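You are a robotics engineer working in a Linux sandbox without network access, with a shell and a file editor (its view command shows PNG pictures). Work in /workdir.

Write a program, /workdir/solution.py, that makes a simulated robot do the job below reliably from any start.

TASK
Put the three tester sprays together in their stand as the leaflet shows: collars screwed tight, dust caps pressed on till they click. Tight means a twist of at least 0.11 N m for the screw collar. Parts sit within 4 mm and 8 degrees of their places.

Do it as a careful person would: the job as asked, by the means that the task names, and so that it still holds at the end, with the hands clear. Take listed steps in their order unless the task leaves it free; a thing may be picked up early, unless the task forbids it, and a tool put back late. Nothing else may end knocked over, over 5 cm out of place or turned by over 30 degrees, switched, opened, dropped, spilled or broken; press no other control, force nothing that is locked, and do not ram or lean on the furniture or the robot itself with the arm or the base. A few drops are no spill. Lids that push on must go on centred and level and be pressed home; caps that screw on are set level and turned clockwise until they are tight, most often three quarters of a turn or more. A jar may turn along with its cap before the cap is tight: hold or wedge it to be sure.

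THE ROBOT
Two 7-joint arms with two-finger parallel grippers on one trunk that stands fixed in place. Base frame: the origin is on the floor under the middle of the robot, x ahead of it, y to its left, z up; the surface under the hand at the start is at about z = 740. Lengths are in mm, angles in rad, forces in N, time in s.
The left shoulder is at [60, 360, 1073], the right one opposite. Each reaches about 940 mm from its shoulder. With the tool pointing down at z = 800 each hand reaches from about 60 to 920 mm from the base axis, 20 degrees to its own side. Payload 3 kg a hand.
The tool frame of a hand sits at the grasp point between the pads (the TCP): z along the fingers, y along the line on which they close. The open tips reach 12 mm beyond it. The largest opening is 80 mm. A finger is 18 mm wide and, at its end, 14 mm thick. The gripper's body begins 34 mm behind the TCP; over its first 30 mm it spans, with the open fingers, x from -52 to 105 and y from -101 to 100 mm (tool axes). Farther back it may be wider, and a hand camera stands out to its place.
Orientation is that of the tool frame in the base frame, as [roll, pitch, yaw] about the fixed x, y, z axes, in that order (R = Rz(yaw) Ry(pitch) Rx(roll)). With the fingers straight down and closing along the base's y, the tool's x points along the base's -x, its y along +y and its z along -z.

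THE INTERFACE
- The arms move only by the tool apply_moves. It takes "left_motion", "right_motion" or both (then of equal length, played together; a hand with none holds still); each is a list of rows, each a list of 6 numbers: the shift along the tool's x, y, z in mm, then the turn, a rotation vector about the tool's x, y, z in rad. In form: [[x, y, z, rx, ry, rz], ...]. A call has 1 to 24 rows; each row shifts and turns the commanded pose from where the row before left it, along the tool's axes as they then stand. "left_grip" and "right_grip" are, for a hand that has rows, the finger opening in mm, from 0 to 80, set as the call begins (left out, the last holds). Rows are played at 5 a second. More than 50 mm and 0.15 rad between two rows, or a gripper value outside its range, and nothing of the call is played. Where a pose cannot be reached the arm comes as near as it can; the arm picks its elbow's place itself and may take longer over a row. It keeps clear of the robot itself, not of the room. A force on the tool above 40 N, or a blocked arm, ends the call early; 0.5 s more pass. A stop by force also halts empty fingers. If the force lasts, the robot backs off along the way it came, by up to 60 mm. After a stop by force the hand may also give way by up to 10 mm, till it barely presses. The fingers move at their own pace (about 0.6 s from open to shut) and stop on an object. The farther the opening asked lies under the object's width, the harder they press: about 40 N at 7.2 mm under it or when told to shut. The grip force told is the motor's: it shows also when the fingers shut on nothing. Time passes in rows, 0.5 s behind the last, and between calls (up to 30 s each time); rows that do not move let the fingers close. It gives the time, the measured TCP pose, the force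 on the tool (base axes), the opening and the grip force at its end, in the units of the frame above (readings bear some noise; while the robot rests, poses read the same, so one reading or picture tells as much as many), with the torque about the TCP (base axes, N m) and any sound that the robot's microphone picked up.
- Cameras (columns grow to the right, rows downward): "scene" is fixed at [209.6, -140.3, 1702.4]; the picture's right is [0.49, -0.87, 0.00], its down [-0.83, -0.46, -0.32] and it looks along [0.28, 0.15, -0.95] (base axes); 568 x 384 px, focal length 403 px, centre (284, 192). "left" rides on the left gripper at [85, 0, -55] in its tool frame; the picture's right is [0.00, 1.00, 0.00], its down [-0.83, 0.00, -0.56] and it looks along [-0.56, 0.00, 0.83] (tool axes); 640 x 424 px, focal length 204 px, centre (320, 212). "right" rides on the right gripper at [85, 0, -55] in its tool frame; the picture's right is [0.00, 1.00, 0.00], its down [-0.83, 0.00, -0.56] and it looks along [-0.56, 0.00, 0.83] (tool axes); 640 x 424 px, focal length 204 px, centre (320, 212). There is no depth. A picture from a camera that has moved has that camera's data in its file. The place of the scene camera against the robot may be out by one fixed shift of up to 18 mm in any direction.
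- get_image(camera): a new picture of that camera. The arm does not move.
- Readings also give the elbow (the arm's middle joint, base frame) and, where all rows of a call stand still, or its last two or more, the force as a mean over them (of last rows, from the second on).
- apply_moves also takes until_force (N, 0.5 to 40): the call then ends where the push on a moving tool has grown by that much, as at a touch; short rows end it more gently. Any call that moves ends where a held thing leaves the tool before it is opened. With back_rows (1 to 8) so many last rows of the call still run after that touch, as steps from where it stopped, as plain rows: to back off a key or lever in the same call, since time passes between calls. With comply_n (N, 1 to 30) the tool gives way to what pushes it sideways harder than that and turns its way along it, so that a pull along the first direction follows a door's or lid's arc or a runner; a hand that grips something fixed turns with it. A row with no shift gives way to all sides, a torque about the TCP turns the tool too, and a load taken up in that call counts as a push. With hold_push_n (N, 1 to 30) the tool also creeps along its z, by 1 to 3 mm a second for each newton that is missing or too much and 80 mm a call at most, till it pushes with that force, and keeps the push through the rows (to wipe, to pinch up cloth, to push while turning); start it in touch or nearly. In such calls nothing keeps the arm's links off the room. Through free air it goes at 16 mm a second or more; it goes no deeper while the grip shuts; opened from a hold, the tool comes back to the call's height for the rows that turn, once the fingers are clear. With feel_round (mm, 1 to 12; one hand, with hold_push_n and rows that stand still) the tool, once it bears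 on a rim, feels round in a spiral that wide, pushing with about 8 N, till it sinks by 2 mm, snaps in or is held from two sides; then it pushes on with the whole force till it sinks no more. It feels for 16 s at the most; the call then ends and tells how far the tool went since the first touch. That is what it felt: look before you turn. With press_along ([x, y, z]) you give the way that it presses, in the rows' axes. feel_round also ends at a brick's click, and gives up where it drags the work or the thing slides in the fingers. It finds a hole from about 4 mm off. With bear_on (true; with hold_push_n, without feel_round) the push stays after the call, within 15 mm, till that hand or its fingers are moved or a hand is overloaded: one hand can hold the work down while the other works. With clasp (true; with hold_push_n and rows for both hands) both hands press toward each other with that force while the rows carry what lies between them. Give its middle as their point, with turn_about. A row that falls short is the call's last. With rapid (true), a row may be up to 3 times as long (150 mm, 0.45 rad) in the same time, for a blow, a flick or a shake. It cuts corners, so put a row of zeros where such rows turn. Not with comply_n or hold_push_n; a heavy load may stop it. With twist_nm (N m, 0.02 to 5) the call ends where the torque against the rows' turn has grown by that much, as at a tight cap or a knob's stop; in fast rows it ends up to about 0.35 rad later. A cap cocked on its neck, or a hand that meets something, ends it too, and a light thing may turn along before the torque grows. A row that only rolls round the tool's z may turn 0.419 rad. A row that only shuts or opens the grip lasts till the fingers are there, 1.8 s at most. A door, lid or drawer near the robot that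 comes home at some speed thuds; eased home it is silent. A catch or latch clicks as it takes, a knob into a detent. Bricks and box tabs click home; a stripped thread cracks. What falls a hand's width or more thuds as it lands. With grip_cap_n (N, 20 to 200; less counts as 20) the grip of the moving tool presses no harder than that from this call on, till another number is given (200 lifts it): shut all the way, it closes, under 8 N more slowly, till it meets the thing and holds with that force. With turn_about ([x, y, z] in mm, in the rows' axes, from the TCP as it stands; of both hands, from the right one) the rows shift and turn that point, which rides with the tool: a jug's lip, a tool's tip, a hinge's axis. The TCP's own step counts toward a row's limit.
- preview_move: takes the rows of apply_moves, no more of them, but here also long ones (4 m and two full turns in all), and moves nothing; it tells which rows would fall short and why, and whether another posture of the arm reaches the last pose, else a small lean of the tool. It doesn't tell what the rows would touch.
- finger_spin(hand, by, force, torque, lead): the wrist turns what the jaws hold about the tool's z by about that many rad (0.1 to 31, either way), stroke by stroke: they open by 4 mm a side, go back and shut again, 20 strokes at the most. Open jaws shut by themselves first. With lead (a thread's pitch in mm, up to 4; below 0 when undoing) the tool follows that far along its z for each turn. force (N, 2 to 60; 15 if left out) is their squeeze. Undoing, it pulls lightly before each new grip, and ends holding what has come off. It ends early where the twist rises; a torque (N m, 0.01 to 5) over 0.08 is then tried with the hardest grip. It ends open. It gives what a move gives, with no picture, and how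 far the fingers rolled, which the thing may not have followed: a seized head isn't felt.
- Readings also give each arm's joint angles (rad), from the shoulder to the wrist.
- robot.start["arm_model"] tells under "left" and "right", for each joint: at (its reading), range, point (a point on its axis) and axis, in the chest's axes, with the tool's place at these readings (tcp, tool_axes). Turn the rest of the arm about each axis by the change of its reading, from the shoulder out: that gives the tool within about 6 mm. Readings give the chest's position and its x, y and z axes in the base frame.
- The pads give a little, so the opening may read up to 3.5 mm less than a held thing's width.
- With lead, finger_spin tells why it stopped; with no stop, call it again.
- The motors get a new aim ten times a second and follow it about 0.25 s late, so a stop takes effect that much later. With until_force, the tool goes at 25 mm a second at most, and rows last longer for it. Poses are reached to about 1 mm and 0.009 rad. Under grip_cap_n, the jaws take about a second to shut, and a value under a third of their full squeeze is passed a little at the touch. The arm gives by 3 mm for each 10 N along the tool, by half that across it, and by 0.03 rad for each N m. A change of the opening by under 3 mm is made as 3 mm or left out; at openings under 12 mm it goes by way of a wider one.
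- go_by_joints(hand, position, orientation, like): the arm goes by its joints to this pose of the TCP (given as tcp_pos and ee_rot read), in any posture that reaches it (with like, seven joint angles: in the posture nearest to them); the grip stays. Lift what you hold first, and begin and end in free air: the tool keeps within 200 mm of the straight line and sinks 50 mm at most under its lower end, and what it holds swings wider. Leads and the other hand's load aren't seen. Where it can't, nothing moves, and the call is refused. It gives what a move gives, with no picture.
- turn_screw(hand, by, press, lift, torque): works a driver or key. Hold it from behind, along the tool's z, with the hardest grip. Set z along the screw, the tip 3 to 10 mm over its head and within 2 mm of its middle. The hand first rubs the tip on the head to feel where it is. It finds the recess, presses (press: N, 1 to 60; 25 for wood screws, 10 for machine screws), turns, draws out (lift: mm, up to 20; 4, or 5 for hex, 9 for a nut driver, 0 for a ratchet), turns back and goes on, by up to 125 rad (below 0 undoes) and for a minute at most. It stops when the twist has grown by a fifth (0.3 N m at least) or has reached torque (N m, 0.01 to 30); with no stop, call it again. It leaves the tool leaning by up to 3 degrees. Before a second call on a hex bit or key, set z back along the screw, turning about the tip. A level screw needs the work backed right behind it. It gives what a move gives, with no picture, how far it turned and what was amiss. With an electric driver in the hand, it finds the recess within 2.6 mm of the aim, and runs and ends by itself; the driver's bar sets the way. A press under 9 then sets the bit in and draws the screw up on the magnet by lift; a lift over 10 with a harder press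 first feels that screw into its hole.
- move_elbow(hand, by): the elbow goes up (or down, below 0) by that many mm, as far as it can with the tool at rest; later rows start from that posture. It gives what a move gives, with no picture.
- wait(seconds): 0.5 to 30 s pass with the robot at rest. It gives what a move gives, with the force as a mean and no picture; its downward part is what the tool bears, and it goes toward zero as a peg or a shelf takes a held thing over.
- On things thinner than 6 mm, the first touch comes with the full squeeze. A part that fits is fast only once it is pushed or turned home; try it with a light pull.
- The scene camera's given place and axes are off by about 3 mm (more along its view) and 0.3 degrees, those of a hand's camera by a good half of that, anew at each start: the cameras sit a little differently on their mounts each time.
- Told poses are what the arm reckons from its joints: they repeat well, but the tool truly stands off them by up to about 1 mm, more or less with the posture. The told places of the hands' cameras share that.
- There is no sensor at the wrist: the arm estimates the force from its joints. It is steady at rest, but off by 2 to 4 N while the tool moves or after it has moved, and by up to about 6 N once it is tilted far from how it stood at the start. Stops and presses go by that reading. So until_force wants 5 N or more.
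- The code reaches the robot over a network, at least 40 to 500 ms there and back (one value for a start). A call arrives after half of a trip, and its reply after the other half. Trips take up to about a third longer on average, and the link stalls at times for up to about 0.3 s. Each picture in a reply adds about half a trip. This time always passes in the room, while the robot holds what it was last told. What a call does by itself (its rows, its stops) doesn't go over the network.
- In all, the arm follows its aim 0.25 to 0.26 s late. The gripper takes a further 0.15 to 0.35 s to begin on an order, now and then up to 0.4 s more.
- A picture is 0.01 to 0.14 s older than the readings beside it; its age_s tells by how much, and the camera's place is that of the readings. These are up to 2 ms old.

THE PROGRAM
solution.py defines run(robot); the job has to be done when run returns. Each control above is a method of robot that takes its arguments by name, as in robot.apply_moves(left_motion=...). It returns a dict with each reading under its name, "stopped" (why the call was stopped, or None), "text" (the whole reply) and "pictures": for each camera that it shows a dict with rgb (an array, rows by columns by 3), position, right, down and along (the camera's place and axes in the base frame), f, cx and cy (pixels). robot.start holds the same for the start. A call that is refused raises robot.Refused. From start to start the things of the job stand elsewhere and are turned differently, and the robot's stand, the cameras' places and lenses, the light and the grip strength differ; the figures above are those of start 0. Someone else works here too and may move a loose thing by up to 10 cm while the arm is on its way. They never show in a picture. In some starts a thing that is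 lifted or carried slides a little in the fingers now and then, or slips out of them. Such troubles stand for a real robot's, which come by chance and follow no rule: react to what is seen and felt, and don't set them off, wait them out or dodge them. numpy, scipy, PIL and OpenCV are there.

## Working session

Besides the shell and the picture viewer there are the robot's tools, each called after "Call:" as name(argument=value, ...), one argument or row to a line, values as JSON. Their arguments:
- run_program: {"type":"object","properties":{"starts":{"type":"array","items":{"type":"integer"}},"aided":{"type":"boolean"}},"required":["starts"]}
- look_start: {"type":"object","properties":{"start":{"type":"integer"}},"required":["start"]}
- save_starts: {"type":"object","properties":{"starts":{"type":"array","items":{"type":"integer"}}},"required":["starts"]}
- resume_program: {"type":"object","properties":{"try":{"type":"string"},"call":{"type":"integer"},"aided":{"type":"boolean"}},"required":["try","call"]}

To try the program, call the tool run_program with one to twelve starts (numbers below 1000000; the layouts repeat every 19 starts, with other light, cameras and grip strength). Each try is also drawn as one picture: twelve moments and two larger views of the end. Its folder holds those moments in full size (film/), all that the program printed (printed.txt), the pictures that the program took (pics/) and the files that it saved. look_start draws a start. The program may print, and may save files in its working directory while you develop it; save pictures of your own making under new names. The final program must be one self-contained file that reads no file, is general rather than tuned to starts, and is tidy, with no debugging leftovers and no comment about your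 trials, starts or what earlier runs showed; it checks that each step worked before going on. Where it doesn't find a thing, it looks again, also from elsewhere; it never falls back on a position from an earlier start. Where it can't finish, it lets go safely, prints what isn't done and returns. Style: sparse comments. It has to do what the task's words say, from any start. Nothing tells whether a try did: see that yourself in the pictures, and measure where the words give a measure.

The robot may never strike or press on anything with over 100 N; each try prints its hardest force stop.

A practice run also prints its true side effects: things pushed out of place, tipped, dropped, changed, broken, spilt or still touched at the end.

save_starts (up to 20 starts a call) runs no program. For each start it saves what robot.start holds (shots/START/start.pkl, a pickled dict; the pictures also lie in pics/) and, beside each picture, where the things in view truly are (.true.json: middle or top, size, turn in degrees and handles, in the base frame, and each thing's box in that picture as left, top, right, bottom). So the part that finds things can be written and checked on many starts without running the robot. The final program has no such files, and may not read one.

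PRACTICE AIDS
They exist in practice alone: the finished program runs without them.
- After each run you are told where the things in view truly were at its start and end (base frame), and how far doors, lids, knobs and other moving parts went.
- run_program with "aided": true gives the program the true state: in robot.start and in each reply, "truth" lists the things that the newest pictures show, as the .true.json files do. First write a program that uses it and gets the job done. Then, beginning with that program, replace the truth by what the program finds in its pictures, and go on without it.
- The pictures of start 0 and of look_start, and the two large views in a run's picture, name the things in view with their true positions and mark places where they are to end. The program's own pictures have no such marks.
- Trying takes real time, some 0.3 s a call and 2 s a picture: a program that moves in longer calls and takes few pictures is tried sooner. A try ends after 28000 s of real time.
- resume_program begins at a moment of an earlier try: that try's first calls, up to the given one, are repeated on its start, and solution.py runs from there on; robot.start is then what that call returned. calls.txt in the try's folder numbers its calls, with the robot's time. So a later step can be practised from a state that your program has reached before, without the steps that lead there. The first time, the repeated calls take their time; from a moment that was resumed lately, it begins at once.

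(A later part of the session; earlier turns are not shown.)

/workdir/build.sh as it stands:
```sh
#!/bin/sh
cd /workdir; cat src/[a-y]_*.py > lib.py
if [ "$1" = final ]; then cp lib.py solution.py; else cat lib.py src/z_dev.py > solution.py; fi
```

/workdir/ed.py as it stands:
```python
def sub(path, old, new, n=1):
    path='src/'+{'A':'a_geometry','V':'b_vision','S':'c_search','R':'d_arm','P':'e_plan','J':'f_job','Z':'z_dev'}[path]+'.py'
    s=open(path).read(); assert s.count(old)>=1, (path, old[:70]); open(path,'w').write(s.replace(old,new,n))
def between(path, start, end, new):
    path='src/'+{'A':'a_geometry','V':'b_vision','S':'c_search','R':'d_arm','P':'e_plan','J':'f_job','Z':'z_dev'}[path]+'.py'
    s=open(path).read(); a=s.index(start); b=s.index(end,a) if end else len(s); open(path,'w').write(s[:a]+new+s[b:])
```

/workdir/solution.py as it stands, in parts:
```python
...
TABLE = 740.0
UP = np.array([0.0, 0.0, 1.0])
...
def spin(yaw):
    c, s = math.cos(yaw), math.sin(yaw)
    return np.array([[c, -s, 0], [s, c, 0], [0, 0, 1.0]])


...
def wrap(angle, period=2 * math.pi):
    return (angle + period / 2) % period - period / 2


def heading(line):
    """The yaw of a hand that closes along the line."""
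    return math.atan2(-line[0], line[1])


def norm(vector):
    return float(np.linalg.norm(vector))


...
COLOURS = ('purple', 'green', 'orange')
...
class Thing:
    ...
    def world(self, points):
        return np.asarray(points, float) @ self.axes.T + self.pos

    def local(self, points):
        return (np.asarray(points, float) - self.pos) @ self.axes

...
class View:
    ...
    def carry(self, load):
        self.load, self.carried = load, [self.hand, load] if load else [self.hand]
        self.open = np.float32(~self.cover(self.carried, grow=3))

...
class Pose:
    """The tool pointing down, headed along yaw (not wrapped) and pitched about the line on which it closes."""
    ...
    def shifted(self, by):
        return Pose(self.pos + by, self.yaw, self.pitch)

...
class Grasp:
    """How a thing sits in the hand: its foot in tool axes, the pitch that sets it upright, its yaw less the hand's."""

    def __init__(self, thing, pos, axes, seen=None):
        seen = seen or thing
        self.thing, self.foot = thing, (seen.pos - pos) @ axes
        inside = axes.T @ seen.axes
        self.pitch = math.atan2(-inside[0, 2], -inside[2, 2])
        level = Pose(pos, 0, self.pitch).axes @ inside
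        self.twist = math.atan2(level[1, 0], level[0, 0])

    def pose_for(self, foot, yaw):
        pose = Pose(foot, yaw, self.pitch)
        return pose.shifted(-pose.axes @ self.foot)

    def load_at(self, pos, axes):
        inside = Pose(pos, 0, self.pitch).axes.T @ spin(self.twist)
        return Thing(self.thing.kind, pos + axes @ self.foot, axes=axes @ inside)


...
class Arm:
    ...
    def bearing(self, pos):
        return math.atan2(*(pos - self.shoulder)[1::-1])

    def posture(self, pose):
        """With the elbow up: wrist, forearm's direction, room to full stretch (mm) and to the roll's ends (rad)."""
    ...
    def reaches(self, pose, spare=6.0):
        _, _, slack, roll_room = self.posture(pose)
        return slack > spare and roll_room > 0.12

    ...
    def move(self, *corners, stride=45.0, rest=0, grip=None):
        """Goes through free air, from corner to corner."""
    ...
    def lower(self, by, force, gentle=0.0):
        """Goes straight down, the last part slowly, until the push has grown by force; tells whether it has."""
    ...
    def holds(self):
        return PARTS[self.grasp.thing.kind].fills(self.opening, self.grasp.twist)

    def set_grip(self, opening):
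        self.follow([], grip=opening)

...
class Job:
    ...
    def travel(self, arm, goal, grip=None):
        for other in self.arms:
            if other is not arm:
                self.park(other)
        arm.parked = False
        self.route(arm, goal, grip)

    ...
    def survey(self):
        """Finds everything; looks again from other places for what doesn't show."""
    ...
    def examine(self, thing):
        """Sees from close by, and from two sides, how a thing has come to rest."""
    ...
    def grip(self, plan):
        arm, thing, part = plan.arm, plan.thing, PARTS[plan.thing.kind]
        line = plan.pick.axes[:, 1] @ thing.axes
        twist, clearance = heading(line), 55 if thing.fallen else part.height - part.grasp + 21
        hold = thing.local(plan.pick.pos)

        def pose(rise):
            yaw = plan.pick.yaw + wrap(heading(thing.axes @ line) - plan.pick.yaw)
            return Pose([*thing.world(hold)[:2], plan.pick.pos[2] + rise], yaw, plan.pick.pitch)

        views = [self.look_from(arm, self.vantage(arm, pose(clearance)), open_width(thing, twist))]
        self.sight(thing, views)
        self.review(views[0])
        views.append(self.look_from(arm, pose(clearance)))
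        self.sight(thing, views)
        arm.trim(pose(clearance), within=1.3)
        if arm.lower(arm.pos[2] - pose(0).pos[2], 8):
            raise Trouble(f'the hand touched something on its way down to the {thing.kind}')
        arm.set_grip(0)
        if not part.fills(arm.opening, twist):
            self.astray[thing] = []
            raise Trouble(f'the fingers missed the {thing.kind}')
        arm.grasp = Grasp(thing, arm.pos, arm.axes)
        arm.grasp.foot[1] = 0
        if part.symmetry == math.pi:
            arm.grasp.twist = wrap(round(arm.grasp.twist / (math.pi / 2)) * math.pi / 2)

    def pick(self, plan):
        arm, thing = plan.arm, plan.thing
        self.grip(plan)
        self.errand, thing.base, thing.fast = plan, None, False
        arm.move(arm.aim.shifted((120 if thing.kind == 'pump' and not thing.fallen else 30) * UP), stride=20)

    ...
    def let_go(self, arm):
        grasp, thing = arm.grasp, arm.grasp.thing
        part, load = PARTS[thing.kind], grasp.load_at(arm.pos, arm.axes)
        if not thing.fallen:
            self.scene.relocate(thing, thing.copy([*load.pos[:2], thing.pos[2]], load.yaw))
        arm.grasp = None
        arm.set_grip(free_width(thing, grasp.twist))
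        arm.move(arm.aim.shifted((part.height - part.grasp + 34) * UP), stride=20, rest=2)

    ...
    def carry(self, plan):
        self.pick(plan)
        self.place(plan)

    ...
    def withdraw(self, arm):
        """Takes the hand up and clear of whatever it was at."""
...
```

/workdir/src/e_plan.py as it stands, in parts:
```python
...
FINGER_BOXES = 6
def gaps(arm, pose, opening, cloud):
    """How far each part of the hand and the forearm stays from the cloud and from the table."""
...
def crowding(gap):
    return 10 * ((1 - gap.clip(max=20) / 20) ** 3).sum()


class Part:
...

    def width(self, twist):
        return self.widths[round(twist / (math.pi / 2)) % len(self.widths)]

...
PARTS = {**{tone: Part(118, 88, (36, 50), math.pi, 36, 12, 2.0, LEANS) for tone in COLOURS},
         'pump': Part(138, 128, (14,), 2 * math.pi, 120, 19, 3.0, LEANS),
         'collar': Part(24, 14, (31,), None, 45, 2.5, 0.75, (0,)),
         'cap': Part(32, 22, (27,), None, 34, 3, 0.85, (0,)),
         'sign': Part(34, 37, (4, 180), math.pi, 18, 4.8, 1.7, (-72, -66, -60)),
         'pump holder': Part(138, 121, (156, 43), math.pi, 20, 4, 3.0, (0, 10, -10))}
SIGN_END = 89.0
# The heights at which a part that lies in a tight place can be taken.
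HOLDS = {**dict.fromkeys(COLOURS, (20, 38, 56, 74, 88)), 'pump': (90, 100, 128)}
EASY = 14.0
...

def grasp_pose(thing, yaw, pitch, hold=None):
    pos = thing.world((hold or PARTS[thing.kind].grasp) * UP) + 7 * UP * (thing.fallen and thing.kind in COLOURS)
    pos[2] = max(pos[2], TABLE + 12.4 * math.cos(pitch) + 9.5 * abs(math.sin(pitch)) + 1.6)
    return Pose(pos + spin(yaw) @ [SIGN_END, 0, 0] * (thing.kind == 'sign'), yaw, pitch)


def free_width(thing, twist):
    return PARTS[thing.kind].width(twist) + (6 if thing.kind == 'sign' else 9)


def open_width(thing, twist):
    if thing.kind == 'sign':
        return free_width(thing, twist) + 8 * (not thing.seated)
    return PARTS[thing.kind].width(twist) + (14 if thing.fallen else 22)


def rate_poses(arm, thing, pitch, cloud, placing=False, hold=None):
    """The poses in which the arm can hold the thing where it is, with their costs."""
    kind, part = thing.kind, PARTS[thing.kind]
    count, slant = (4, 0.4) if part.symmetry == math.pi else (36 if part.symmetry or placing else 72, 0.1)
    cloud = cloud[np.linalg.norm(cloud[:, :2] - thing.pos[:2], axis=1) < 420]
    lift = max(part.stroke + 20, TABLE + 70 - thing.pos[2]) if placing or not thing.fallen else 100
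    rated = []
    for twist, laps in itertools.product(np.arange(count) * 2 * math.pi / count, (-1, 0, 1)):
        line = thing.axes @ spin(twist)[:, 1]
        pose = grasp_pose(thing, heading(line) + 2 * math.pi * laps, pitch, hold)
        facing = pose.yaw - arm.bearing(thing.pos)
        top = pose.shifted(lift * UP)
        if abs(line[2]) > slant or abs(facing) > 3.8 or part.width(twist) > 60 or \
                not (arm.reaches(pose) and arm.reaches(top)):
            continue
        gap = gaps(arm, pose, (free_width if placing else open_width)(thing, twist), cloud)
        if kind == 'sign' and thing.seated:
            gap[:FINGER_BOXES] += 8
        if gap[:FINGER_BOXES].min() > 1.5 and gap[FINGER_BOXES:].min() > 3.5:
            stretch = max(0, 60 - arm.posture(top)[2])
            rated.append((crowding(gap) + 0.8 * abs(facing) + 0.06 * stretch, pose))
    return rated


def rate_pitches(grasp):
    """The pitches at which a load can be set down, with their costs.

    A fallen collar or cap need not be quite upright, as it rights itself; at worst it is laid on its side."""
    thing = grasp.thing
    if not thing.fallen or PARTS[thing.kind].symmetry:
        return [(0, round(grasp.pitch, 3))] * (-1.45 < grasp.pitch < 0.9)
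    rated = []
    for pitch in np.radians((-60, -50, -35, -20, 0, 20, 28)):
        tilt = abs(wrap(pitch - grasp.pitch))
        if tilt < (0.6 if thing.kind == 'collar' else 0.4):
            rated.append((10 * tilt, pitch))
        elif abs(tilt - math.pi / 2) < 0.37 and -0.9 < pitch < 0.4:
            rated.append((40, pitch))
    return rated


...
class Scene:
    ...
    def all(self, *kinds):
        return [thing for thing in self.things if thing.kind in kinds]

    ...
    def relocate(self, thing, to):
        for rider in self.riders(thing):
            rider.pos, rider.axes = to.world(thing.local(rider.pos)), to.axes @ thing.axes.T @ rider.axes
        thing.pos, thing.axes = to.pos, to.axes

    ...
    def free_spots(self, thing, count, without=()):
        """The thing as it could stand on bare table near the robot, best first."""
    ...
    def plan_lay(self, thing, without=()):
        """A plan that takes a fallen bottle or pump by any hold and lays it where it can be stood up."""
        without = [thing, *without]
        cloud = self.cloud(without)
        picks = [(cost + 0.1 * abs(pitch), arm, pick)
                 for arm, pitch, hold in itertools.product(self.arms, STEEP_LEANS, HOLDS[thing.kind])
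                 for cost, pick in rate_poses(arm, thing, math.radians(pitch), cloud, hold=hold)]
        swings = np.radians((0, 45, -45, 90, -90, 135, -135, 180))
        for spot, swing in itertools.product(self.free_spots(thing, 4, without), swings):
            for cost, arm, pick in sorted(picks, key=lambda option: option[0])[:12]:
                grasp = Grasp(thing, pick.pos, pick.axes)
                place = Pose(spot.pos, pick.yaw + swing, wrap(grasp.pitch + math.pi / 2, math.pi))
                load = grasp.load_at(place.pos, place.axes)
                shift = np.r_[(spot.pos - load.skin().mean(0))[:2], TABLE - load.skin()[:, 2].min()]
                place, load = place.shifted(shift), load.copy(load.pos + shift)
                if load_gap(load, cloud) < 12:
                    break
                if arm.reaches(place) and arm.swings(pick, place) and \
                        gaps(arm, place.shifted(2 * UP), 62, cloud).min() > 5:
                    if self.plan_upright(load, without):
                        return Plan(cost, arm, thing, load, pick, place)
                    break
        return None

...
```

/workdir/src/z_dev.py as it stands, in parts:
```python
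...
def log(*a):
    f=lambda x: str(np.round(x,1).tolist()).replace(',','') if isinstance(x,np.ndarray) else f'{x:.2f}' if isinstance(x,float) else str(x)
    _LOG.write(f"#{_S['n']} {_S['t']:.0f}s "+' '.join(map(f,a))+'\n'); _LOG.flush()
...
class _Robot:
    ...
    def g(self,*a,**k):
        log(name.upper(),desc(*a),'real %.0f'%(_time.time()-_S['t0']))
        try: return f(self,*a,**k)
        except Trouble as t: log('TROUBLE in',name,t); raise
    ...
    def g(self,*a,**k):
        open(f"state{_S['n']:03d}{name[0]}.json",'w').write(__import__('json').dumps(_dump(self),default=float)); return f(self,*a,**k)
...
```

```bash
cd /workdir && cat > e1.py <<'E'
from ed import *
sub('R','''    """How a thing sits in the hand: its foot in tool axes, the pitch that sets it upright, its yaw less the hand's."""
''','''    """How a thing sits in the hand: its foot in tool axes, the pitch that sets it upright, its yaw less the hand's.

    A pump pinched by its flange lies along the closing line instead; endwise then holds its axes."""
''')
sub('R','''        self.twist = math.atan2(level[1, 0], level[0, 0])
''','''        self.twist = math.atan2(level[1, 0], level[0, 0])
        self.width = girth(seen, pos, axes)
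        self.endwise = inside if self.width == FLANGE_WIDTH else None
''')
sub('R','''        inside = Pose(pos, 0, self.pitch).axes.T @ spin(self.twist)
''','''        inside = Pose(pos, 0, self.pitch).axes.T @ spin(self.twist) if self.endwise is None else self.endwise
''')
sub('R','''        return PARTS[self.grasp.thing.kind].fills(self.opening, self.grasp.twist)
''','''        return fills(self.opening, self.grasp.width)
''')
between('P','''
    def width(self, twist):''','''

LEANS =''','')
sub('P','''SIGN_END = 89.0
''','''SIGN_END = 89.0
TUBE_END, TUBE_WIDTH, FLANGE, FLANGE_WIDTH = 74, 4.2, 109, 2
''')
sub('P',"""'pump': (90, 100, 128)}""","""'pump': (25, 45, 65, 90, 100, FLANGE, 128)}""")
between('P','def grasp_pose','def rate_pitches','''def grasp_pose(thing, yaw, pitch, hold=None):
    pos = thing.world((hold or PARTS[thing.kind].grasp) * UP) + 7 * UP * (thing.fallen and thing.kind in COLOURS)
    if hold == FLANGE:
        # The fingertips rest on the pump's head and body, with the flange's rim between them.
        pos -= 19 * Pose(pos, yaw, pitch).axes[:, 2]
    pos[2] = max(pos[2], TABLE + 12.4 * math.cos(pitch) + 9.5 * abs(math.sin(pitch)) + 1.6)
    return Pose(pos + spin(yaw) @ [SIGN_END, 0, 0] * (thing.kind == 'sign'), yaw, pitch)


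def girth(thing, pos, axes):
    """How wide the thing is between the fingers of a hand that stands so."""
    line, widths = axes[:, 1] @ thing.axes, PARTS[thing.kind].widths
    if thing.kind == 'pump' and abs(line[2]) > 0.7:
        return FLANGE_WIDTH
    if thing.kind == 'pump' and thing.local(pos)[2] < TUBE_END:
        return TUBE_WIDTH
    return widths[round(heading(line) / (math.pi / 2)) % len(widths)]


def fills(opening, width):
    return abs(opening - width) < min(4, width / 2)


def free_width(thing, width):
    return width + (6 if thing.kind == 'sign' else 9)


def open_width(thing, width):
    if thing.kind == 'sign':
        return free_width(thing, width) + 8 * (not thing.seated)
    return width + (14 if thing.fallen else 22)


def closing_lines(thing, placing, hold):
    """The nearly level lines along which the fingers may close on the thing."""
    if hold == FLANGE:
        return [side * thing.axes[:, 2] for side in (1, -1) if abs(thing.axes[2, 2]) < 0.2]
    symmetry = PARTS[thing.kind].symmetry
    count, slant = (4, 0.4) if symmetry == math.pi else (36 if symmetry or placing else 72, 0.1)
    lines = [thing.axes @ spin(twist)[:, 1] for twist in np.arange(count) * 2 * math.pi / count]
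    return [line for line in lines if abs(line[2]) <= slant]


def rate_poses(arm, thing, pitch, cloud, placing=False, hold=None):
    """The poses in which the arm can hold the thing where it is, with their costs."""
    cloud = cloud[np.linalg.norm(cloud[:, :2] - thing.pos[:2], axis=1) < 420]
    lift = max(PARTS[thing.kind].stroke + 20, TABLE + 70 - thing.pos[2]) if placing or not thing.fallen else 100
    rated = []
    for line, laps in itertools.product(closing_lines(thing, placing, hold), (-1, 0, 1)):
        pose = grasp_pose(thing, heading(line) + 2 * math.pi * laps, pitch, hold)
        facing, width = pose.yaw - arm.bearing(thing.pos), girth(thing, pose.pos, pose.axes)
        top = pose.shifted(lift * UP)
        if abs(facing) > 3.8 or width > 60 or not (arm.reaches(pose) and arm.reaches(top)):
            continue
        gap = gaps(arm, pose, (free_width if placing else open_width)(thing, width), cloud)
        if thing.kind == 'sign' and thing.seated:
            gap[:FINGER_BOXES] += 8
        if gap[:FINGER_BOXES].min() > 1.5 and gap[FINGER_BOXES:].min() > 3.5:
            stretch = max(0, 60 - arm.posture(top)[2])
            frail = thing.kind == 'pump' and width <= TUBE_WIDTH
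            rated.append((crowding(gap) + 0.8 * abs(facing) + 0.06 * stretch + 5 * frail, pose))
    return rated


''')
sub('P','''                place = Pose(spot.pos, pick.yaw + swing, wrap(grasp.pitch + math.pi / 2, math.pi))
''','''                level = wrap(grasp.pitch + math.pi / 2, math.pi) if grasp.endwise is None else 0
                place = Pose(spot.pos, pick.yaw + swing, level)
''')
sub('J','''        line = plan.pick.axes[:, 1] @ thing.axes
        twist, clearance = heading(line), 55 if thing.fallen else part.height - part.grasp + 21
        hold = thing.local(plan.pick.pos)
''','''        line, hold = plan.pick.axes[:, 1] @ thing.axes, thing.local(plan.pick.pos)
        width, clearance = girth(thing, plan.pick.pos, plan.pick.axes), part.height - part.grasp + 21
        clearance, pinch = 55 if thing.fallen else clearance, width == FLANGE_WIDTH
''')
sub('J','open_width(thing, twist))]','open_width(thing, width))]')
sub('J','''        if arm.lower(arm.pos[2] - pose(0).pos[2], 8):
''','''        touched = arm.lower(arm.pos[2] - pose(-5 * pinch).pos[2], 8, gentle=14 * pinch)
        if touched and not (pinch and arm.pos[2] < pose(4).pos[2]):
''')
sub('J','if not part.fills(arm.opening, twist):','if not fills(arm.opening, width):')
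sub('J','''        arm.grasp.foot[1] = 0
''','''        arm.grasp.foot[1] *= pinch
''')
sub('J','free_width(thing, grasp.twist)','free_width(thing, grasp.width)')
E
PYTHONPATH=. python3 e1.py && sed -n 50,85p src/e_plan.py && cat > exp_pinch.py <<'E'
REPEATS=5
def run(robot):
    robot=_Robot(robot); job=_S['job']=Job(robot); sc=job.scene
    rng=np.random.default_rng(int(abs(robot.start['left_tcp_pos'][0]*1000+robot.start['pictures']['left']['rgb'].sum())))
    try:
        job.survey()
        spot=sc.free_spots(sc.all('pump')[0],1)[0]
        plans=[sc.plan(p,spot,(20,28,10,-20,-28,0)) for p in sc.all('pump')]; plan=min(plans,key=cost_of); pump=plan.thing; arm=plan.arm
        job.pick(plan); g=arm.grasp
        job.travel(arm,g.pose_for(spot.pos+[-50,0,20],plan.place.yaw))
        # lay it down: tip on the table, lean and let go
        arm.lower(40,6,gentle=25); arm.move(Pose(arm.aim.pos+[15,0,2],arm.aim.yaw,arm.aim.pitch)); arm.set_grip(40); sc.relocate(pump,spot); arm.grasp=None
        arm.move(arm.aim.shifted(60*UP),rest=4); job.astray[pump]=[]; job.survey()
        for hold,pitches in [(FLANGE,(0,)),(45,(0,)),(FLANGE,(20,-20)),(25,(28,-28)),(FLANGE,(28,-28,10,-10)),(65,(-50,-40,20)),(FLANGE,(0,))]:
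            try:
                if pump in job.astray: job.examine(pump)
                HOLDS['pump']=(hold,); globals()['STEEP_LEANS']=pitches; up=sc.plan_upright; sc.plan_upright=lambda *a:True
                plan=sc.plan_lay(pump); sc.plan_upright=up
                log('EXP',hold,pitches,bool(plan),pump.pos,float(pump.axes[2,2]))
                if plan: job.carry(plan); log('EXP done'); job.examine(pump); log('EXP off',pump.world(109*UP)-plan.goal.world(109*UP))
            except Trouble as e:
                log('EXP trouble',e)
                for a in job.arms: job.withdraw(a)
                job.survey()
    except Exception: log(_tb.format_exc())
    log('END real %.0f'%(_time.time()-_S['t0']))
E
./build.sh; cat exp_pinch.py >> solution.py; python3 -c "import solution"
```

```text
    return box_gaps(near[(abs(near) < 170).all(1)], shape).min()


def crowding(gap):
    return 10 * ((1 - gap.clip(max=20) / 20) ** 3).sum()


class Part:
    """How one kind of part is handled. Heights are over its foot.

    stroke: how far over its seat its foot starts; play: how far off the seat's height it may come to rest;
    slack: how far off centre it still goes in."""

    def __init__(self, height, grasp, widths, symmetry, stroke, play, slack, pitches):
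        self.height, self.grasp, self.widths, self.symmetry = height, grasp, widths, symmetry
        self.stroke, self.play, self.slack, self.pitches = stroke, play, slack, pitches


LEANS = (0, 10, -10, 20, -20, 28, -28)
STEEP_LEANS = LEANS + (-40, -50)
FINE_LEANS = STEEP_LEANS + (5, -5, 15, -15, 24, -24, 32, -32, -36)
PARTS = {**{tone: Part(118, 88, (36, 50), math.pi, 36, 12, 2.0, LEANS) for tone in COLOURS},
         'pump': Part(138, 128, (14,), 2 * math.pi, 120, 19, 3.0, LEANS),
         'collar': Part(24, 14, (31,), None, 45, 2.5, 0.75, (0,)),
         'cap': Part(32, 22, (27,), None, 34, 3, 0.85, (0,)),
         'sign': Part(34, 37, (4, 180), math.pi, 18, 4.8, 1.7, (-72, -66, -60)),
         'pump holder': Part(138, 121, (156, 43), math.pi, 20, 4, 3.0, (0, 10, -10))}
SIGN_END = 89.0
TUBE_END, TUBE_WIDTH, FLANGE, FLANGE_WIDTH = 74, 4.2, 109, 2
# The heights at which a part that lies in a tight place can be taken.
HOLDS = {**dict.fromkeys(COLOURS, (20, 38, 56, 74, 88)), 'pump': (25, 45, 65, 90, 100, FLANGE, 128)}
EASY = 14.0

Plan = collections.namedtuple('Plan', 'cost arm thing goal pick place')
```

Call:
run_program(
  starts=[94,95,98],
  aided=true,
)

```text
start 94: the program ran to its end; ended at 317 s after 150 calls; force stops 0; side effects: none; picture: runs/048_start94/film.png
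truly, at the start (base frame, mm): tester stand middle [628.0, -12.0, 758.0], turned -87.0 degrees; purple spray bottle middle [496.0, -229.0, 799.0], turned -103.0 degrees; mist pump middle [564.0, 183.0, 823.0], turned -92.0 degrees; green spray bottle middle [681.0, -197.0, 799.0], turned -93.0 degrees; mist pump middle [612.0, 181.0, 823.0], turned -92.0 degrees; orange spray bottle middle [429.0, -160.0, 799.0], turned -81.0 degrees; mist pump middle [660.0, 179.0, 823.0], turned -92.0 degrees; tester sign middle [520.0, 33.0, 767.0], turned -89.0 degrees; screw collar middle [475.0, 224.0, 752.0], turned -106.0 degrees; dust cap middle [420.0, 204.0, 756.0], turned -123.0 degrees; screw collar middle [459.0, -77.0, 752.0], turned -153.0 degrees; dust cap middle [461.0, 100.0, 756.0], turned -113.0 degrees; screw collar middle [419.0, 6.0, 752.0], turned -66.0 degrees; dust cap middle [396.0, 87.0, 756.0], turned 117.0 degrees; pump holder middle [612.0, 181.0, 801.0], turned -92.0 degrees; cistern blocks carton middle [599.0, 315.0, 749.0], turned -90.0 degrees
truly, at the end (base frame, mm): tester stand middle [628.0, -12.0, 758.0], turned -87.0 degrees; purple spray bottle middle [496.0, -229.0, 799.0], turned -103.0 degrees; mist pump middle [475.0, -69.0, 748.0], turned -158.0 degrees; green spray bottle middle [681.0, -197.0, 799.0], turned -93.0 degrees; mist pump middle [612.0, 181.0, 823.0], turned -92.0 degrees; orange spray bottle middle [429.0, -160.0, 799.0], turned -81.0 degrees; mist pump middle [660.0, 179.0, 823.0], turned -92.0 degrees; tester sign middle [520.0, 33.0, 767.0], turned -89.0 degrees; screw collar middle [475.0, 224.0, 752.0], turned -106.0 degrees; dust cap middle [420.0, 204.0, 756.0], turned -123.0 degrees; screw collar middle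 [459.0, -77.0, 752.0], turned -153.0 degrees; dust cap middle [461.0, 100.0, 756.0], turned -113.0 degrees; screw collar middle [419.0, 6.0, 752.0], turned -66.0 degrees; dust cap middle [396.0, 87.0, 756.0], turned 117.0 degrees; sign holder middle [520.0, 33.0, 749.0], turned 1.0 degrees; pump holder middle [612.0, 181.0, 801.0], turned -92.0 degrees
truly, parts that move: green mailer front wall turns from 90 (shut) to 0 (open) degrees: 0 at the start, 0 to 0 on the way, 0 at the end; green mailer right front ear turns from 90 (shut) to 0 (open) degrees: -0 at the start, -0 to -0 on the way, -0 at the end; green mailer right outer wall turns from 90 (shut) to 0 (open) degrees: -0 at the start, -0 to -0 on the way, -0 at the end; green mailer left inner wall turns from 90 (shut) to 0 (open) degrees: 0 at the start, 0 to 0 on the way, 0 at the end; green mailer right inner wall turns from 90 (shut) to 0 (open) degrees: 0 at the start, 0 to 0 on the way, 0 at the end

start 95: the program ran to its end; ended at 279 s after 125 calls; force stops 0; side effects: none; picture: runs/048_start95/film.png
truly, at the start (base frame, mm): tester stand middle [631.0, 16.0, 758.0], turned 87.0 degrees; purple spray bottle middle [341.0, -138.0, 799.0], turned 78.0 degrees; mist pump middle [553.0, 234.0, 823.0], turned -91.0 degrees; green spray bottle middle [376.0, -37.0, 799.0], turned -89.0 degrees; mist pump middle [601.0, 233.0, 823.0], turned -91.0 degrees; orange spray bottle middle [466.0, -210.0, 799.0], turned 98.0 degrees; mist pump middle [649.0, 231.0, 823.0], turned -91.0 degrees; tester sign middle [446.0, 23.0, 767.0], turned -96.0 degrees; screw collar middle [373.0, 123.0, 752.0], turned -48.0 degrees; dust cap middle [506.0, -23.0, 756.0], turned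 160.0 degrees; screw collar middle [364.0, 218.0, 752.0], turned 85.0 degrees; dust cap middle [531.0, -132.0, 756.0], turned 21.0 degrees; screw collar middle [471.0, -107.0, 752.0], turned -121.0 degrees; dust cap middle [510.0, 79.0, 756.0], turned 140.0 degrees; pump holder middle [601.0, 233.0, 801.0], turned -91.0 degrees; cistern blocks carton middle [549.0, 315.0, 749.0], turned -90.0 degrees
truly, at the end (base frame, mm): tester stand middle [631.0, 16.0, 758.0], turned 87.0 degrees; purple spray bottle middle [341.0, -138.0, 799.0], turned 78.0 degrees; mist pump middle [614.0, -192.0, 748.0], turned 50.0 degrees; green spray bottle middle [376.0, -37.0, 799.0], turned -89.0 degrees; orange spray bottle middle [466.0, -211.0, 799.0], turned 97.0 degrees; mist pump middle [649.0, 231.0, 823.0], turned -91.0 degrees; tester sign middle [446.0, 23.0, 767.0], turned -96.0 degrees; screw collar middle [373.0, 123.0, 752.0], turned -48.0 degrees; dust cap middle [506.0, -23.0, 756.0], turned 160.0 degrees; screw collar middle [364.0, 218.0, 752.0], turned 85.0 degrees; dust cap middle [531.0, -132.0, 756.0], turned 21.0 degrees; screw collar middle [471.0, -107.0, 752.0], turned -121.0 degrees; dust cap middle [510.0, 79.0, 756.0], turned 140.0 degrees; sign holder middle [446.0, 23.0, 749.0], turned -6.0 degrees; pump holder middle [601.0, 233.0, 801.0], turned -91.0 degrees; tester spray leaflet middle [840.0, 44.0, 873.0], turned -84.0 degrees
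truly, parts that move: green mailer front wall turns from 90 (shut) to 0 (open) degrees: 0 at the start, 0 to 0 on the way, 0 at the end; green mailer right front ear turns from 90 (shut) to 0 (open) degrees: -0 at the start, -0 to -0 on the way, -0 at the end

start 98: the program ran to its end; ended at 112 s after 52 calls; force stops 0; side effects: ts pump0 on the floor; picture: runs/048_start98/film.png
truly, at the start (base frame, mm): tester stand middle [702.0, 2.0, 758.0], turned -93.0 degrees; purple spray bottle middle [655.0, -160.0, 799.0], turned 27.0 degrees; mist pump middle [695.0, 193.0, 823.0], turned -75.0 degrees; green spray bottle middle [765.0, -160.0, 799.0], turned 164.0 degrees; mist pump middle [742.0, 205.0, 823.0], turned -75.0 degrees; orange spray bottle middle [804.0, 30.0, 799.0], turned -99.0 degrees; mist pump middle [788.0, 217.0, 823.0], turned -75.0 degrees; tester sign middle [571.0, -36.0, 767.0], turned -112.0 degrees; screw collar middle [507.0, 224.0, 752.0], turned 91.0 degrees; dust cap middle [496.0, -175.0, 756.0], turned -49.0 degrees; screw collar middle [473.0, -84.0, 752.0], turned 171.0 degrees; dust cap middle [554.0, 208.0, 756.0], turned 14.0 degrees; screw collar middle [574.0, 121.0, 752.0], turned -92.0 degrees; dust cap middle [588.0, -217.0, 756.0], turned 80.0 degrees; pump holder middle [742.0, 205.0, 801.0], turned -75.0 degrees; cistern blocks carton middle [699.0, 315.0, 749.0], turned -90.0 degrees
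truly, at the end (base frame, mm): tester stand middle [702.0, 2.0, 758.0], turned -93.0 degrees; purple spray bottle middle [655.0, -160.0, 799.0], turned 27.0 degrees; mist pump middle [271.0, 322.0, 8.0], turned -144.0 degrees; green spray bottle middle [765.0, -160.0, 799.0], turned 164.0 degrees; mist pump middle [742.0, 205.0, 823.0], turned -75.0 degrees; orange spray bottle middle [804.0, 30.0, 799.0], turned -99.0 degrees; mist pump middle [788.0, 217.0, 823.0], turned -75.0 degrees; tester sign middle [571.0, -36.0, 767.0], turned -112.0 degrees; screw collar middle [507.0, 224.0, 752.0], turned 91.0 degrees; dust cap middle [496.0, -175.0, 756.0], turned -49.0 degrees; screw collar middle [473.0, -84.0, 752.0], turned 171.0 degrees; dust cap middle [554.0, 208.0, 756.0], turned 14.0 degrees; screw collar middle [574.0, 121.0, 752.0], turned -92.0 degrees; dust cap middle [588.0, -217.0, 756.0], turned 80.0 degrees; sign holder middle [571.0, -36.0, 749.0], turned -22.0 degrees; pump holder middle [742.0, 205.0, 801.0], turned -75.0 degrees
truly, parts that move: green mailer front wall turns from 90 (shut) to 0 (open) degrees: 0 at the start, 0 to 0 on the way, 0 at the end; green mailer right front ear turns from 90 (shut) to 0 (open) degrees: -0 at the start, -0 to -0 on the way, -0 at the end; green mailer right inner wall turns from 90 (shut) to 0 (open) degrees: 0 at the start, 0 to 0 on the way, 0 at the end; green mailer left front ear turns from 90 (shut) to 0 (open) degrees: -0 at the start, -0 to -0 on the way, -0 at the end
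```

```bash
cd /workdir && for s in 94 95; do echo == $s; sed -n '/EXP/,$p' runs/048_start$s/log.txt | grep -E "EXP|PICK|TROUB|'grip': 0.0|TOUCH|left the|Error|heard" | cut -c1-190; done; tail -5 runs/048_start98/log.txt | cut -c1-200
```

```text
== 94
#43 94s EXP 109 (0,) True [497.8 -130.9 743.2] 0.08
#43 94s PICK pump right cost 6 at [ 498. -131.  743.] yaw 18 pitch 0 to [ 485. -185.  742.] spot real 143
#49 109s     r 14 {'until_force': 8} [464.2 -26.7 769.7] yaw -2.826 F [0.6 0.5 0.8] Mz 0.05 op 15.90 stopped in row 14 (right hand): TOUCH
#50 110s     r 1 {'grip': 0.0} [464.0 -27.8 769.8] yaw -2.826 F [0.5 -0.3 0.3] Mz -0.02 op 0.80 
#50 110s TROUBLE in pick the fingers missed the pump
#50 110s EXP trouble the fingers missed the pump
#71 154s EXP 45 (0,) False [496.7 -132.7 742.9] 0.08
#71 154s EXP 109 (20, -20) True [496.7 -132.7 742.9] 0.08
#71 154s PICK pump right cost 8 at [ 497. -133.  743.] yaw 19 pitch -20 to [ 487. -187.  743.] spot real 223
#78 170s     r 1 {'grip': 0.0} [468.5 -26.7 769.0] yaw -2.806 F [-2.8 1.9 8.9] Mz -0.08 op 1.00 
#78 170s TROUBLE in pick the fingers missed the pump
#78 170s EXP trouble the fingers missed the pump
#99 216s EXP 25 (28, -28) False [495.9 -133.3 743.4] 0.08
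#99 216s EXP 109 (28, -28, 10, -10) True [495.9 -133.3 743.4] 0.08
#99 216s PICK pump right cost 8 at [ 496. -133.  743.] yaw 19 pitch -10 to [ 486. -186.  743.] spot real 306
#106 232s     r 1 {'grip': 0.0} [466.3 -28.0 769.3] yaw -2.813 F [-0.8 0.6 7.3] Mz -0.05 op 1.00 
#106 232s TROUBLE in pick the fingers missed the pump
#106 232s EXP trouble the fingers missed the pump
#127 278s EXP 65 (-50, -40, 20) False [498.3 -133.7 743.1] 0.08
#127 278s EXP 109 (0,) True [498.3 -133.7 743.1] 0.08
#127 278s PICK pump right cost 8 at [ 498. -134.  743.] yaw 21 pitch 0 to [ 488. -187.  742.] spot real 389
#133 293s     r 14 {'until_force': 8} [461.3 -30.9 769.7] yaw -2.784 F [-0.3 0.6 1.8] Mz 0.05 op 16.10 stopped in row 14 (right hand): TOUCH
#134 294s     r 1 {'grip': 0.0} [460.5 -31.7 769.9] yaw -2.784 F [-0.8 0.3 1.4] Mz -0.02 op 0.80 
#134 294s TROUBLE in pick the fingers missed the pump
#134 294s EXP trouble the fingers missed the pump
== 95
#43 105s EXP 109 (0,) False [570.8 -252.1 742.2] 0.09
#43 105s EXP 45 (0,) False [570.8 -252.1 742.2] 0.09
#43 105s EXP 109 (20, -20) False [570.8 -252.1 742.2] 0.09
#43 105s EXP 25 (28, -28) True [570.8 -252.1 742.2] 0.09
#43 105s PICK pump right cost 9 at [ 571. -252.  742.] yaw -43 pitch -28 to [ 667. -241.  751.] spot real 155
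#49 121s     r 1 {'grip': 0.0} [552.5 -236.0 756.7] yaw 2.405 F [-2.2 0.0 1.6] Mz -0.18 op 2.80 
#52 128s     r 21 {'until_force': 6} [648.0 -224.1 756.6] yaw 2.405 F [-1.9 -0.2 0.4] Mz -0.05 op 2.80 stopped in row 14 (right hand): TOUCH
#54 132s EXP done
#58 140s EXP off [-0.9 -1.2 0.8]
#58 140s EXP 109 (28, -28, 10, -10) True [666.6 -240.5 740.5] 0.10
#58 140s PICK pump right cost 7 at [ 667. -240.  740.] yaw 48 pitch -10 to [ 668. -238.  742.] spot real 197
#63 153s     r 14 {'until_force': 8} [588.4 -165.5 769.6] yaw -2.301 F [-0.7 0.0 0.5] Mz -0.36 op 15.70 stopped in row 14 (right hand): TOUCH
#64 154s     r 1 {'grip': 0.0} [588.0 -167.1 770.1] yaw -2.302 F [-0.9 0.0 0.3] Mz -0.33 op 0.80 
#64 154s TROUBLE in pick the fingers missed the pump
#64 154s EXP trouble the fingers missed the pump
#85 205s EXP 65 (-50, -40, 20) True [667.2 -241.6 741.1] 0.09
#85 205s PICK pump right cost 9 at [ 667. -242.  741.] yaw 138 pitch 20 to [ 667. -240.  751.] spot real 283
#93 222s     r 1 {'grip': 0.0} [619.8 -200.9 757.0] yaw -0.731 F [-1.0 -0.2 -0.4] Mz -0.14 op 2.90 
#96 227s     r 21 {'until_force': 6} [617.5 -196.9 761.3] yaw -0.729 F [-0.7 1.0 0.9] Mz 0.01 op 2.90 stopped in row 10 (right hand): TOUCH
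#98 230s EXP done
#102 237s EXP off [-4.4 2.0 1.5]
#102 237s EXP 109 (0,) True [663.2 -236.9 740.4] 0.11
#102 237s PICK pump right cost 6 at [ 663. -237.  740.] yaw 49 pitch 0 to [ 668. -239.  742.] spot real 320
#108 250s     r 14 {'until_force': 8} [582.2 -166.0 769.7] yaw -2.288 F [-2.0 -0.2 0.5] Mz -0.15 op 16.60 stopped in row 14 (right hand): TOUCH
#109 251s     r 1 {'grip': 0.0} [581.7 -166.5 770.3] yaw -2.288 F [-1.3 -0.5 1.0] Mz -0.19 op 0.80 
#109 251s TROUBLE in pick the fingers missed the pump
#109 251s EXP trouble the fingers missed the pump
  File "solution.py", line 1397, in survey
    raise Trouble(f'a {kind} was not found')
<run_path>.Trouble: a pump was not found

#52 111s END real 173
```

```bash
cd /workdir && cat runs/0[34]*/log.txt | grep "'grip': 0.0" | grep -o "op [-0-9.]*" | awk '$2<4{print $2}' | sort -n | uniq -c | tr '\n' ';'
```

```text
     76 0.00;      4 0.80;      2 1.00;      1 2.80;      2 2.90;      4 3.00;      8 3.10;      3 3.20;      7 3.30;     12 3.40;      1 3.60;
```

```bash
cd /workdir && PYTHONPATH=. python3 - <<'E'
from ed import *
sub('P','''    return abs(opening - width) < min(4, width / 2)
''','''    return opening > 0.4 and abs(opening - width) < 4
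''')
E
sed -i 's/for hold,pitches in .*/for hold,pitches in [(FLANGE,(0,)),(FLANGE,(20,-20)),(25,(0,10,-10)),(FLANGE,(28,-28)),(45,(-50,-40)),(FLANGE,(-40,-50)),(FLANGE,(0,10,-10))]:/' exp_pinch.py
./build.sh; cat exp_pinch.py >> solution.py
```

```text
(no output)
```

Call:
run_program(
  starts=[94,95,96],
  aided=true,
)

```text
start 94: the program ran to its end; ended at 245 s after 110 calls; force stops 0; side effects: none; picture: runs/049_start94/film.png
truly, at the start (base frame, mm): tester stand middle [628.0, -12.0, 758.0], turned -87.0 degrees; purple spray bottle middle [496.0, -229.0, 799.0], turned -103.0 degrees; mist pump middle [564.0, 183.0, 823.0], turned -92.0 degrees; green spray bottle middle [681.0, -197.0, 799.0], turned -93.0 degrees; mist pump middle [612.0, 181.0, 823.0], turned -92.0 degrees; orange spray bottle middle [429.0, -160.0, 799.0], turned -81.0 degrees; mist pump middle [660.0, 179.0, 823.0], turned -92.0 degrees; tester sign middle [520.0, 33.0, 767.0], turned -89.0 degrees; screw collar middle [475.0, 224.0, 752.0], turned -106.0 degrees; dust cap middle [420.0, 204.0, 756.0], turned -123.0 degrees; screw collar middle [459.0, -77.0, 752.0], turned -153.0 degrees; dust cap middle [461.0, 100.0, 756.0], turned -113.0 degrees; screw collar middle [419.0, 6.0, 752.0], turned -66.0 degrees; dust cap middle [396.0, 87.0, 756.0], turned 117.0 degrees; pump holder middle [612.0, 181.0, 801.0], turned -92.0 degrees; cistern blocks carton middle [599.0, 315.0, 749.0], turned -90.0 degrees
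truly, at the end (base frame, mm): tester stand middle [628.0, -12.0, 758.0], turned -87.0 degrees; purple spray bottle middle [495.0, -230.0, 799.0], turned -101.0 degrees; mist pump middle [513.0, -126.0, 748.0], turned -22.0 degrees; green spray bottle middle [681.0, -197.0, 799.0], turned -93.0 degrees; mist pump middle [612.0, 181.0, 823.0], turned -92.0 degrees; orange spray bottle middle [429.0, -160.0, 799.0], turned -81.0 degrees; mist pump middle [660.0, 179.0, 823.0], turned -92.0 degrees; tester sign middle [520.0, 33.0, 767.0], turned -89.0 degrees; screw collar middle [475.0, 224.0, 752.0], turned -106.0 degrees; dust cap middle [420.0, 204.0, 756.0], turned -123.0 degrees; screw collar middle [459.0, -77.0, 752.0], turned -153.0 degrees; dust cap middle [461.0, 100.0, 756.0], turned -113.0 degrees; screw collar middle [419.0, 6.0, 752.0], turned -66.0 degrees; dust cap middle [396.0, 87.0, 756.0], turned 117.0 degrees; sign holder middle [520.0, 33.0, 749.0], turned 1.0 degrees; pump holder middle [612.0, 181.0, 801.0], turned -92.0 degrees
truly, parts that move: green mailer front wall turns from 90 (shut) to 0 (open) degrees: 0 at the start, 0 to 0 on the way, 0 at the end; green mailer right front ear turns from 90 (shut) to 0 (open) degrees: -0 at the start, -0 to -0 on the way, -0 at the end; green mailer right outer wall turns from 90 (shut) to 0 (open) degrees: -0 at the start, -0 to -0 on the way, -0 at the end; green mailer right inner wall turns from 90 (shut) to 0 (open) degrees: 0 at the start, 0 to 0 on the way, 0 at the end; green mailer left inner wall turns from 90 (shut) to 0 (open) degrees: 0 at the start, 0 to 0 on the way, 0 at the end

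start 95: the program ran to its end; ended at 120 s after 52 calls; force stops 0; side effects: none; picture: runs/049_start95/film.png
truly, at the start (base frame, mm): tester stand middle [631.0, 16.0, 758.0], turned 87.0 degrees; purple spray bottle middle [341.0, -138.0, 799.0], turned 78.0 degrees; mist pump middle [553.0, 234.0, 823.0], turned -91.0 degrees; green spray bottle middle [376.0, -37.0, 799.0], turned -89.0 degrees; mist pump middle [601.0, 233.0, 823.0], turned -91.0 degrees; orange spray bottle middle [466.0, -210.0, 799.0], turned 98.0 degrees; mist pump middle [649.0, 231.0, 823.0], turned -91.0 degrees; tester sign middle [446.0, 23.0, 767.0], turned -96.0 degrees; screw collar middle [373.0, 123.0, 752.0], turned -48.0 degrees; dust cap middle [506.0, -23.0, 756.0], turned 160.0 degrees; screw collar middle [364.0, 218.0, 752.0], turned 85.0 degrees; dust cap middle [531.0, -132.0, 756.0], turned 21.0 degrees; screw collar middle [471.0, -107.0, 752.0], turned -121.0 degrees; dust cap middle [510.0, 79.0, 756.0], turned 140.0 degrees; pump holder middle [601.0, 233.0, 801.0], turned -91.0 degrees; cistern blocks carton middle [549.0, 315.0, 749.0], turned -90.0 degrees
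truly, at the end (base frame, mm): tester stand middle [631.0, 16.0, 758.0], turned 87.0 degrees; purple spray bottle middle [341.0, -138.0, 799.0], turned 78.0 degrees; mist pump middle [601.0, -254.0, 748.0], turned -153.0 degrees; green spray bottle middle [376.0, -37.0, 799.0], turned -89.0 degrees; mist pump middle [601.0, 233.0, 823.0], turned -91.0 degrees; orange spray bottle middle [466.0, -210.0, 799.0], turned 98.0 degrees; mist pump middle [649.0, 231.0, 823.0], turned -91.0 degrees; tester sign middle [446.0, 23.0, 767.0], turned -96.0 degrees; screw collar middle [373.0, 123.0, 752.0], turned -48.0 degrees; dust cap middle [506.0, -23.0, 756.0], turned 160.0 degrees; screw collar middle [364.0, 218.0, 752.0], turned 85.0 degrees; dust cap middle [531.0, -132.0, 756.0], turned 21.0 degrees; screw collar middle [471.0, -107.0, 752.0], turned -121.0 degrees; dust cap middle [510.0, 79.0, 756.0], turned 140.0 degrees; sign holder middle [446.0, 23.0, 749.0], turned -6.0 degrees; pump holder middle [601.0, 233.0, 801.0], turned -91.0 degrees
truly, parts that move: green mailer front wall turns from 90 (shut) to 0 (open) degrees: 0 at the start, 0 to 0 on the way, 0 at the end; green mailer right front ear turns from 90 (shut) to 0 (open) degrees: -0 at the start, -0 to -0 on the way, -0 at the end

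start 96: the program ran to its end; ended at 325 s after 140 calls; force stops 1, the hardest at 40 N; side effects: none; picture: runs/049_start96/film.png
truly, at the start (base frame, mm): tester stand middle [717.0, -25.0, 758.0], turned -94.0 degrees; purple spray bottle middle [836.0, -93.0, 799.0], turned -75.0 degrees; mist pump middle [682.0, 160.0, 823.0], turned -100.0 degrees; green spray bottle middle [572.0, -198.0, 799.0], turned 100.0 degrees; mist pump middle [729.0, 152.0, 823.0], turned -100.0 degrees; orange spray bottle middle [540.0, -20.0, 799.0], turned -94.0 degrees; mist pump middle [777.0, 143.0, 823.0], turned -100.0 degrees; tester sign middle [606.0, -21.0, 767.0], turned -100.0 degrees; screw collar middle [482.0, -61.0, 752.0], turned -28.0 degrees; dust cap middle [513.0, -178.0, 756.0], turned 93.0 degrees; screw collar middle [638.0, -207.0, 752.0], turned 179.0 degrees; dust cap middle [753.0, -273.0, 756.0], turned -93.0 degrees; screw collar middle [493.0, 198.0, 752.0], turned -16.0 degrees; dust cap middle [517.0, 100.0, 756.0], turned 98.0 degrees; laundry bar carton middle [559.0, 265.0, 749.0], turned -90.0 degrees; pump holder middle [729.0, 152.0, 801.0], turned -100.0 degrees
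truly, at the end (base frame, mm): tester stand middle [717.0, -25.0, 758.0], turned -94.0 degrees; purple spray bottle middle [836.0, -93.0, 799.0], turned -75.0 degrees; mist pump middle [554.0, 143.0, 748.0], turned 2.0 degrees; green spray bottle middle [572.0, -198.0, 799.0], turned 100.0 degrees; mist pump middle [729.0, 152.0, 823.0], turned -100.0 degrees; orange spray bottle middle [540.0, -20.0, 799.0], turned -94.0 degrees; mist pump middle [777.0, 143.0, 823.0], turned -100.0 degrees; tester sign middle [606.0, -21.0, 767.0], turned -100.0 degrees; screw collar middle [482.0, -61.0, 752.0], turned -28.0 degrees; dust cap middle [513.0, -178.0, 756.0], turned 93.0 degrees; screw collar middle [638.0, -207.0, 752.0], turned 179.0 degrees; dust cap middle [753.0, -273.0, 756.0], turned -93.0 degrees; screw collar middle [494.0, 198.0, 752.0], turned -16.0 degrees; dust cap middle [517.0, 100.0, 756.0], turned 98.0 degrees; laundry bar carton middle [559.0, 266.0, 749.0], turned -90.0 degrees; pump holder middle [729.0, 152.0, 801.0], turned -100.0 degrees
truly, parts that move: green mailer front wall turns from 90 (shut) to 0 (open) degrees: 0 at the start, 0 to 0 on the way, 0 at the end; green mailer left front ear turns from 90 (shut) to 0 (open) degrees: -0 at the start, -0 to -0 on the way, -0 at the end; green mailer right front ear turns from 90 (shut) to 0 (open) degrees: -0 at the start, -0 to -0 on the way, -0 at the end; green mailer right inner wall turns from 90 (shut) to 0 (open) degrees: 0 at the start, 0 to 0 on the way, 0 at the end
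```

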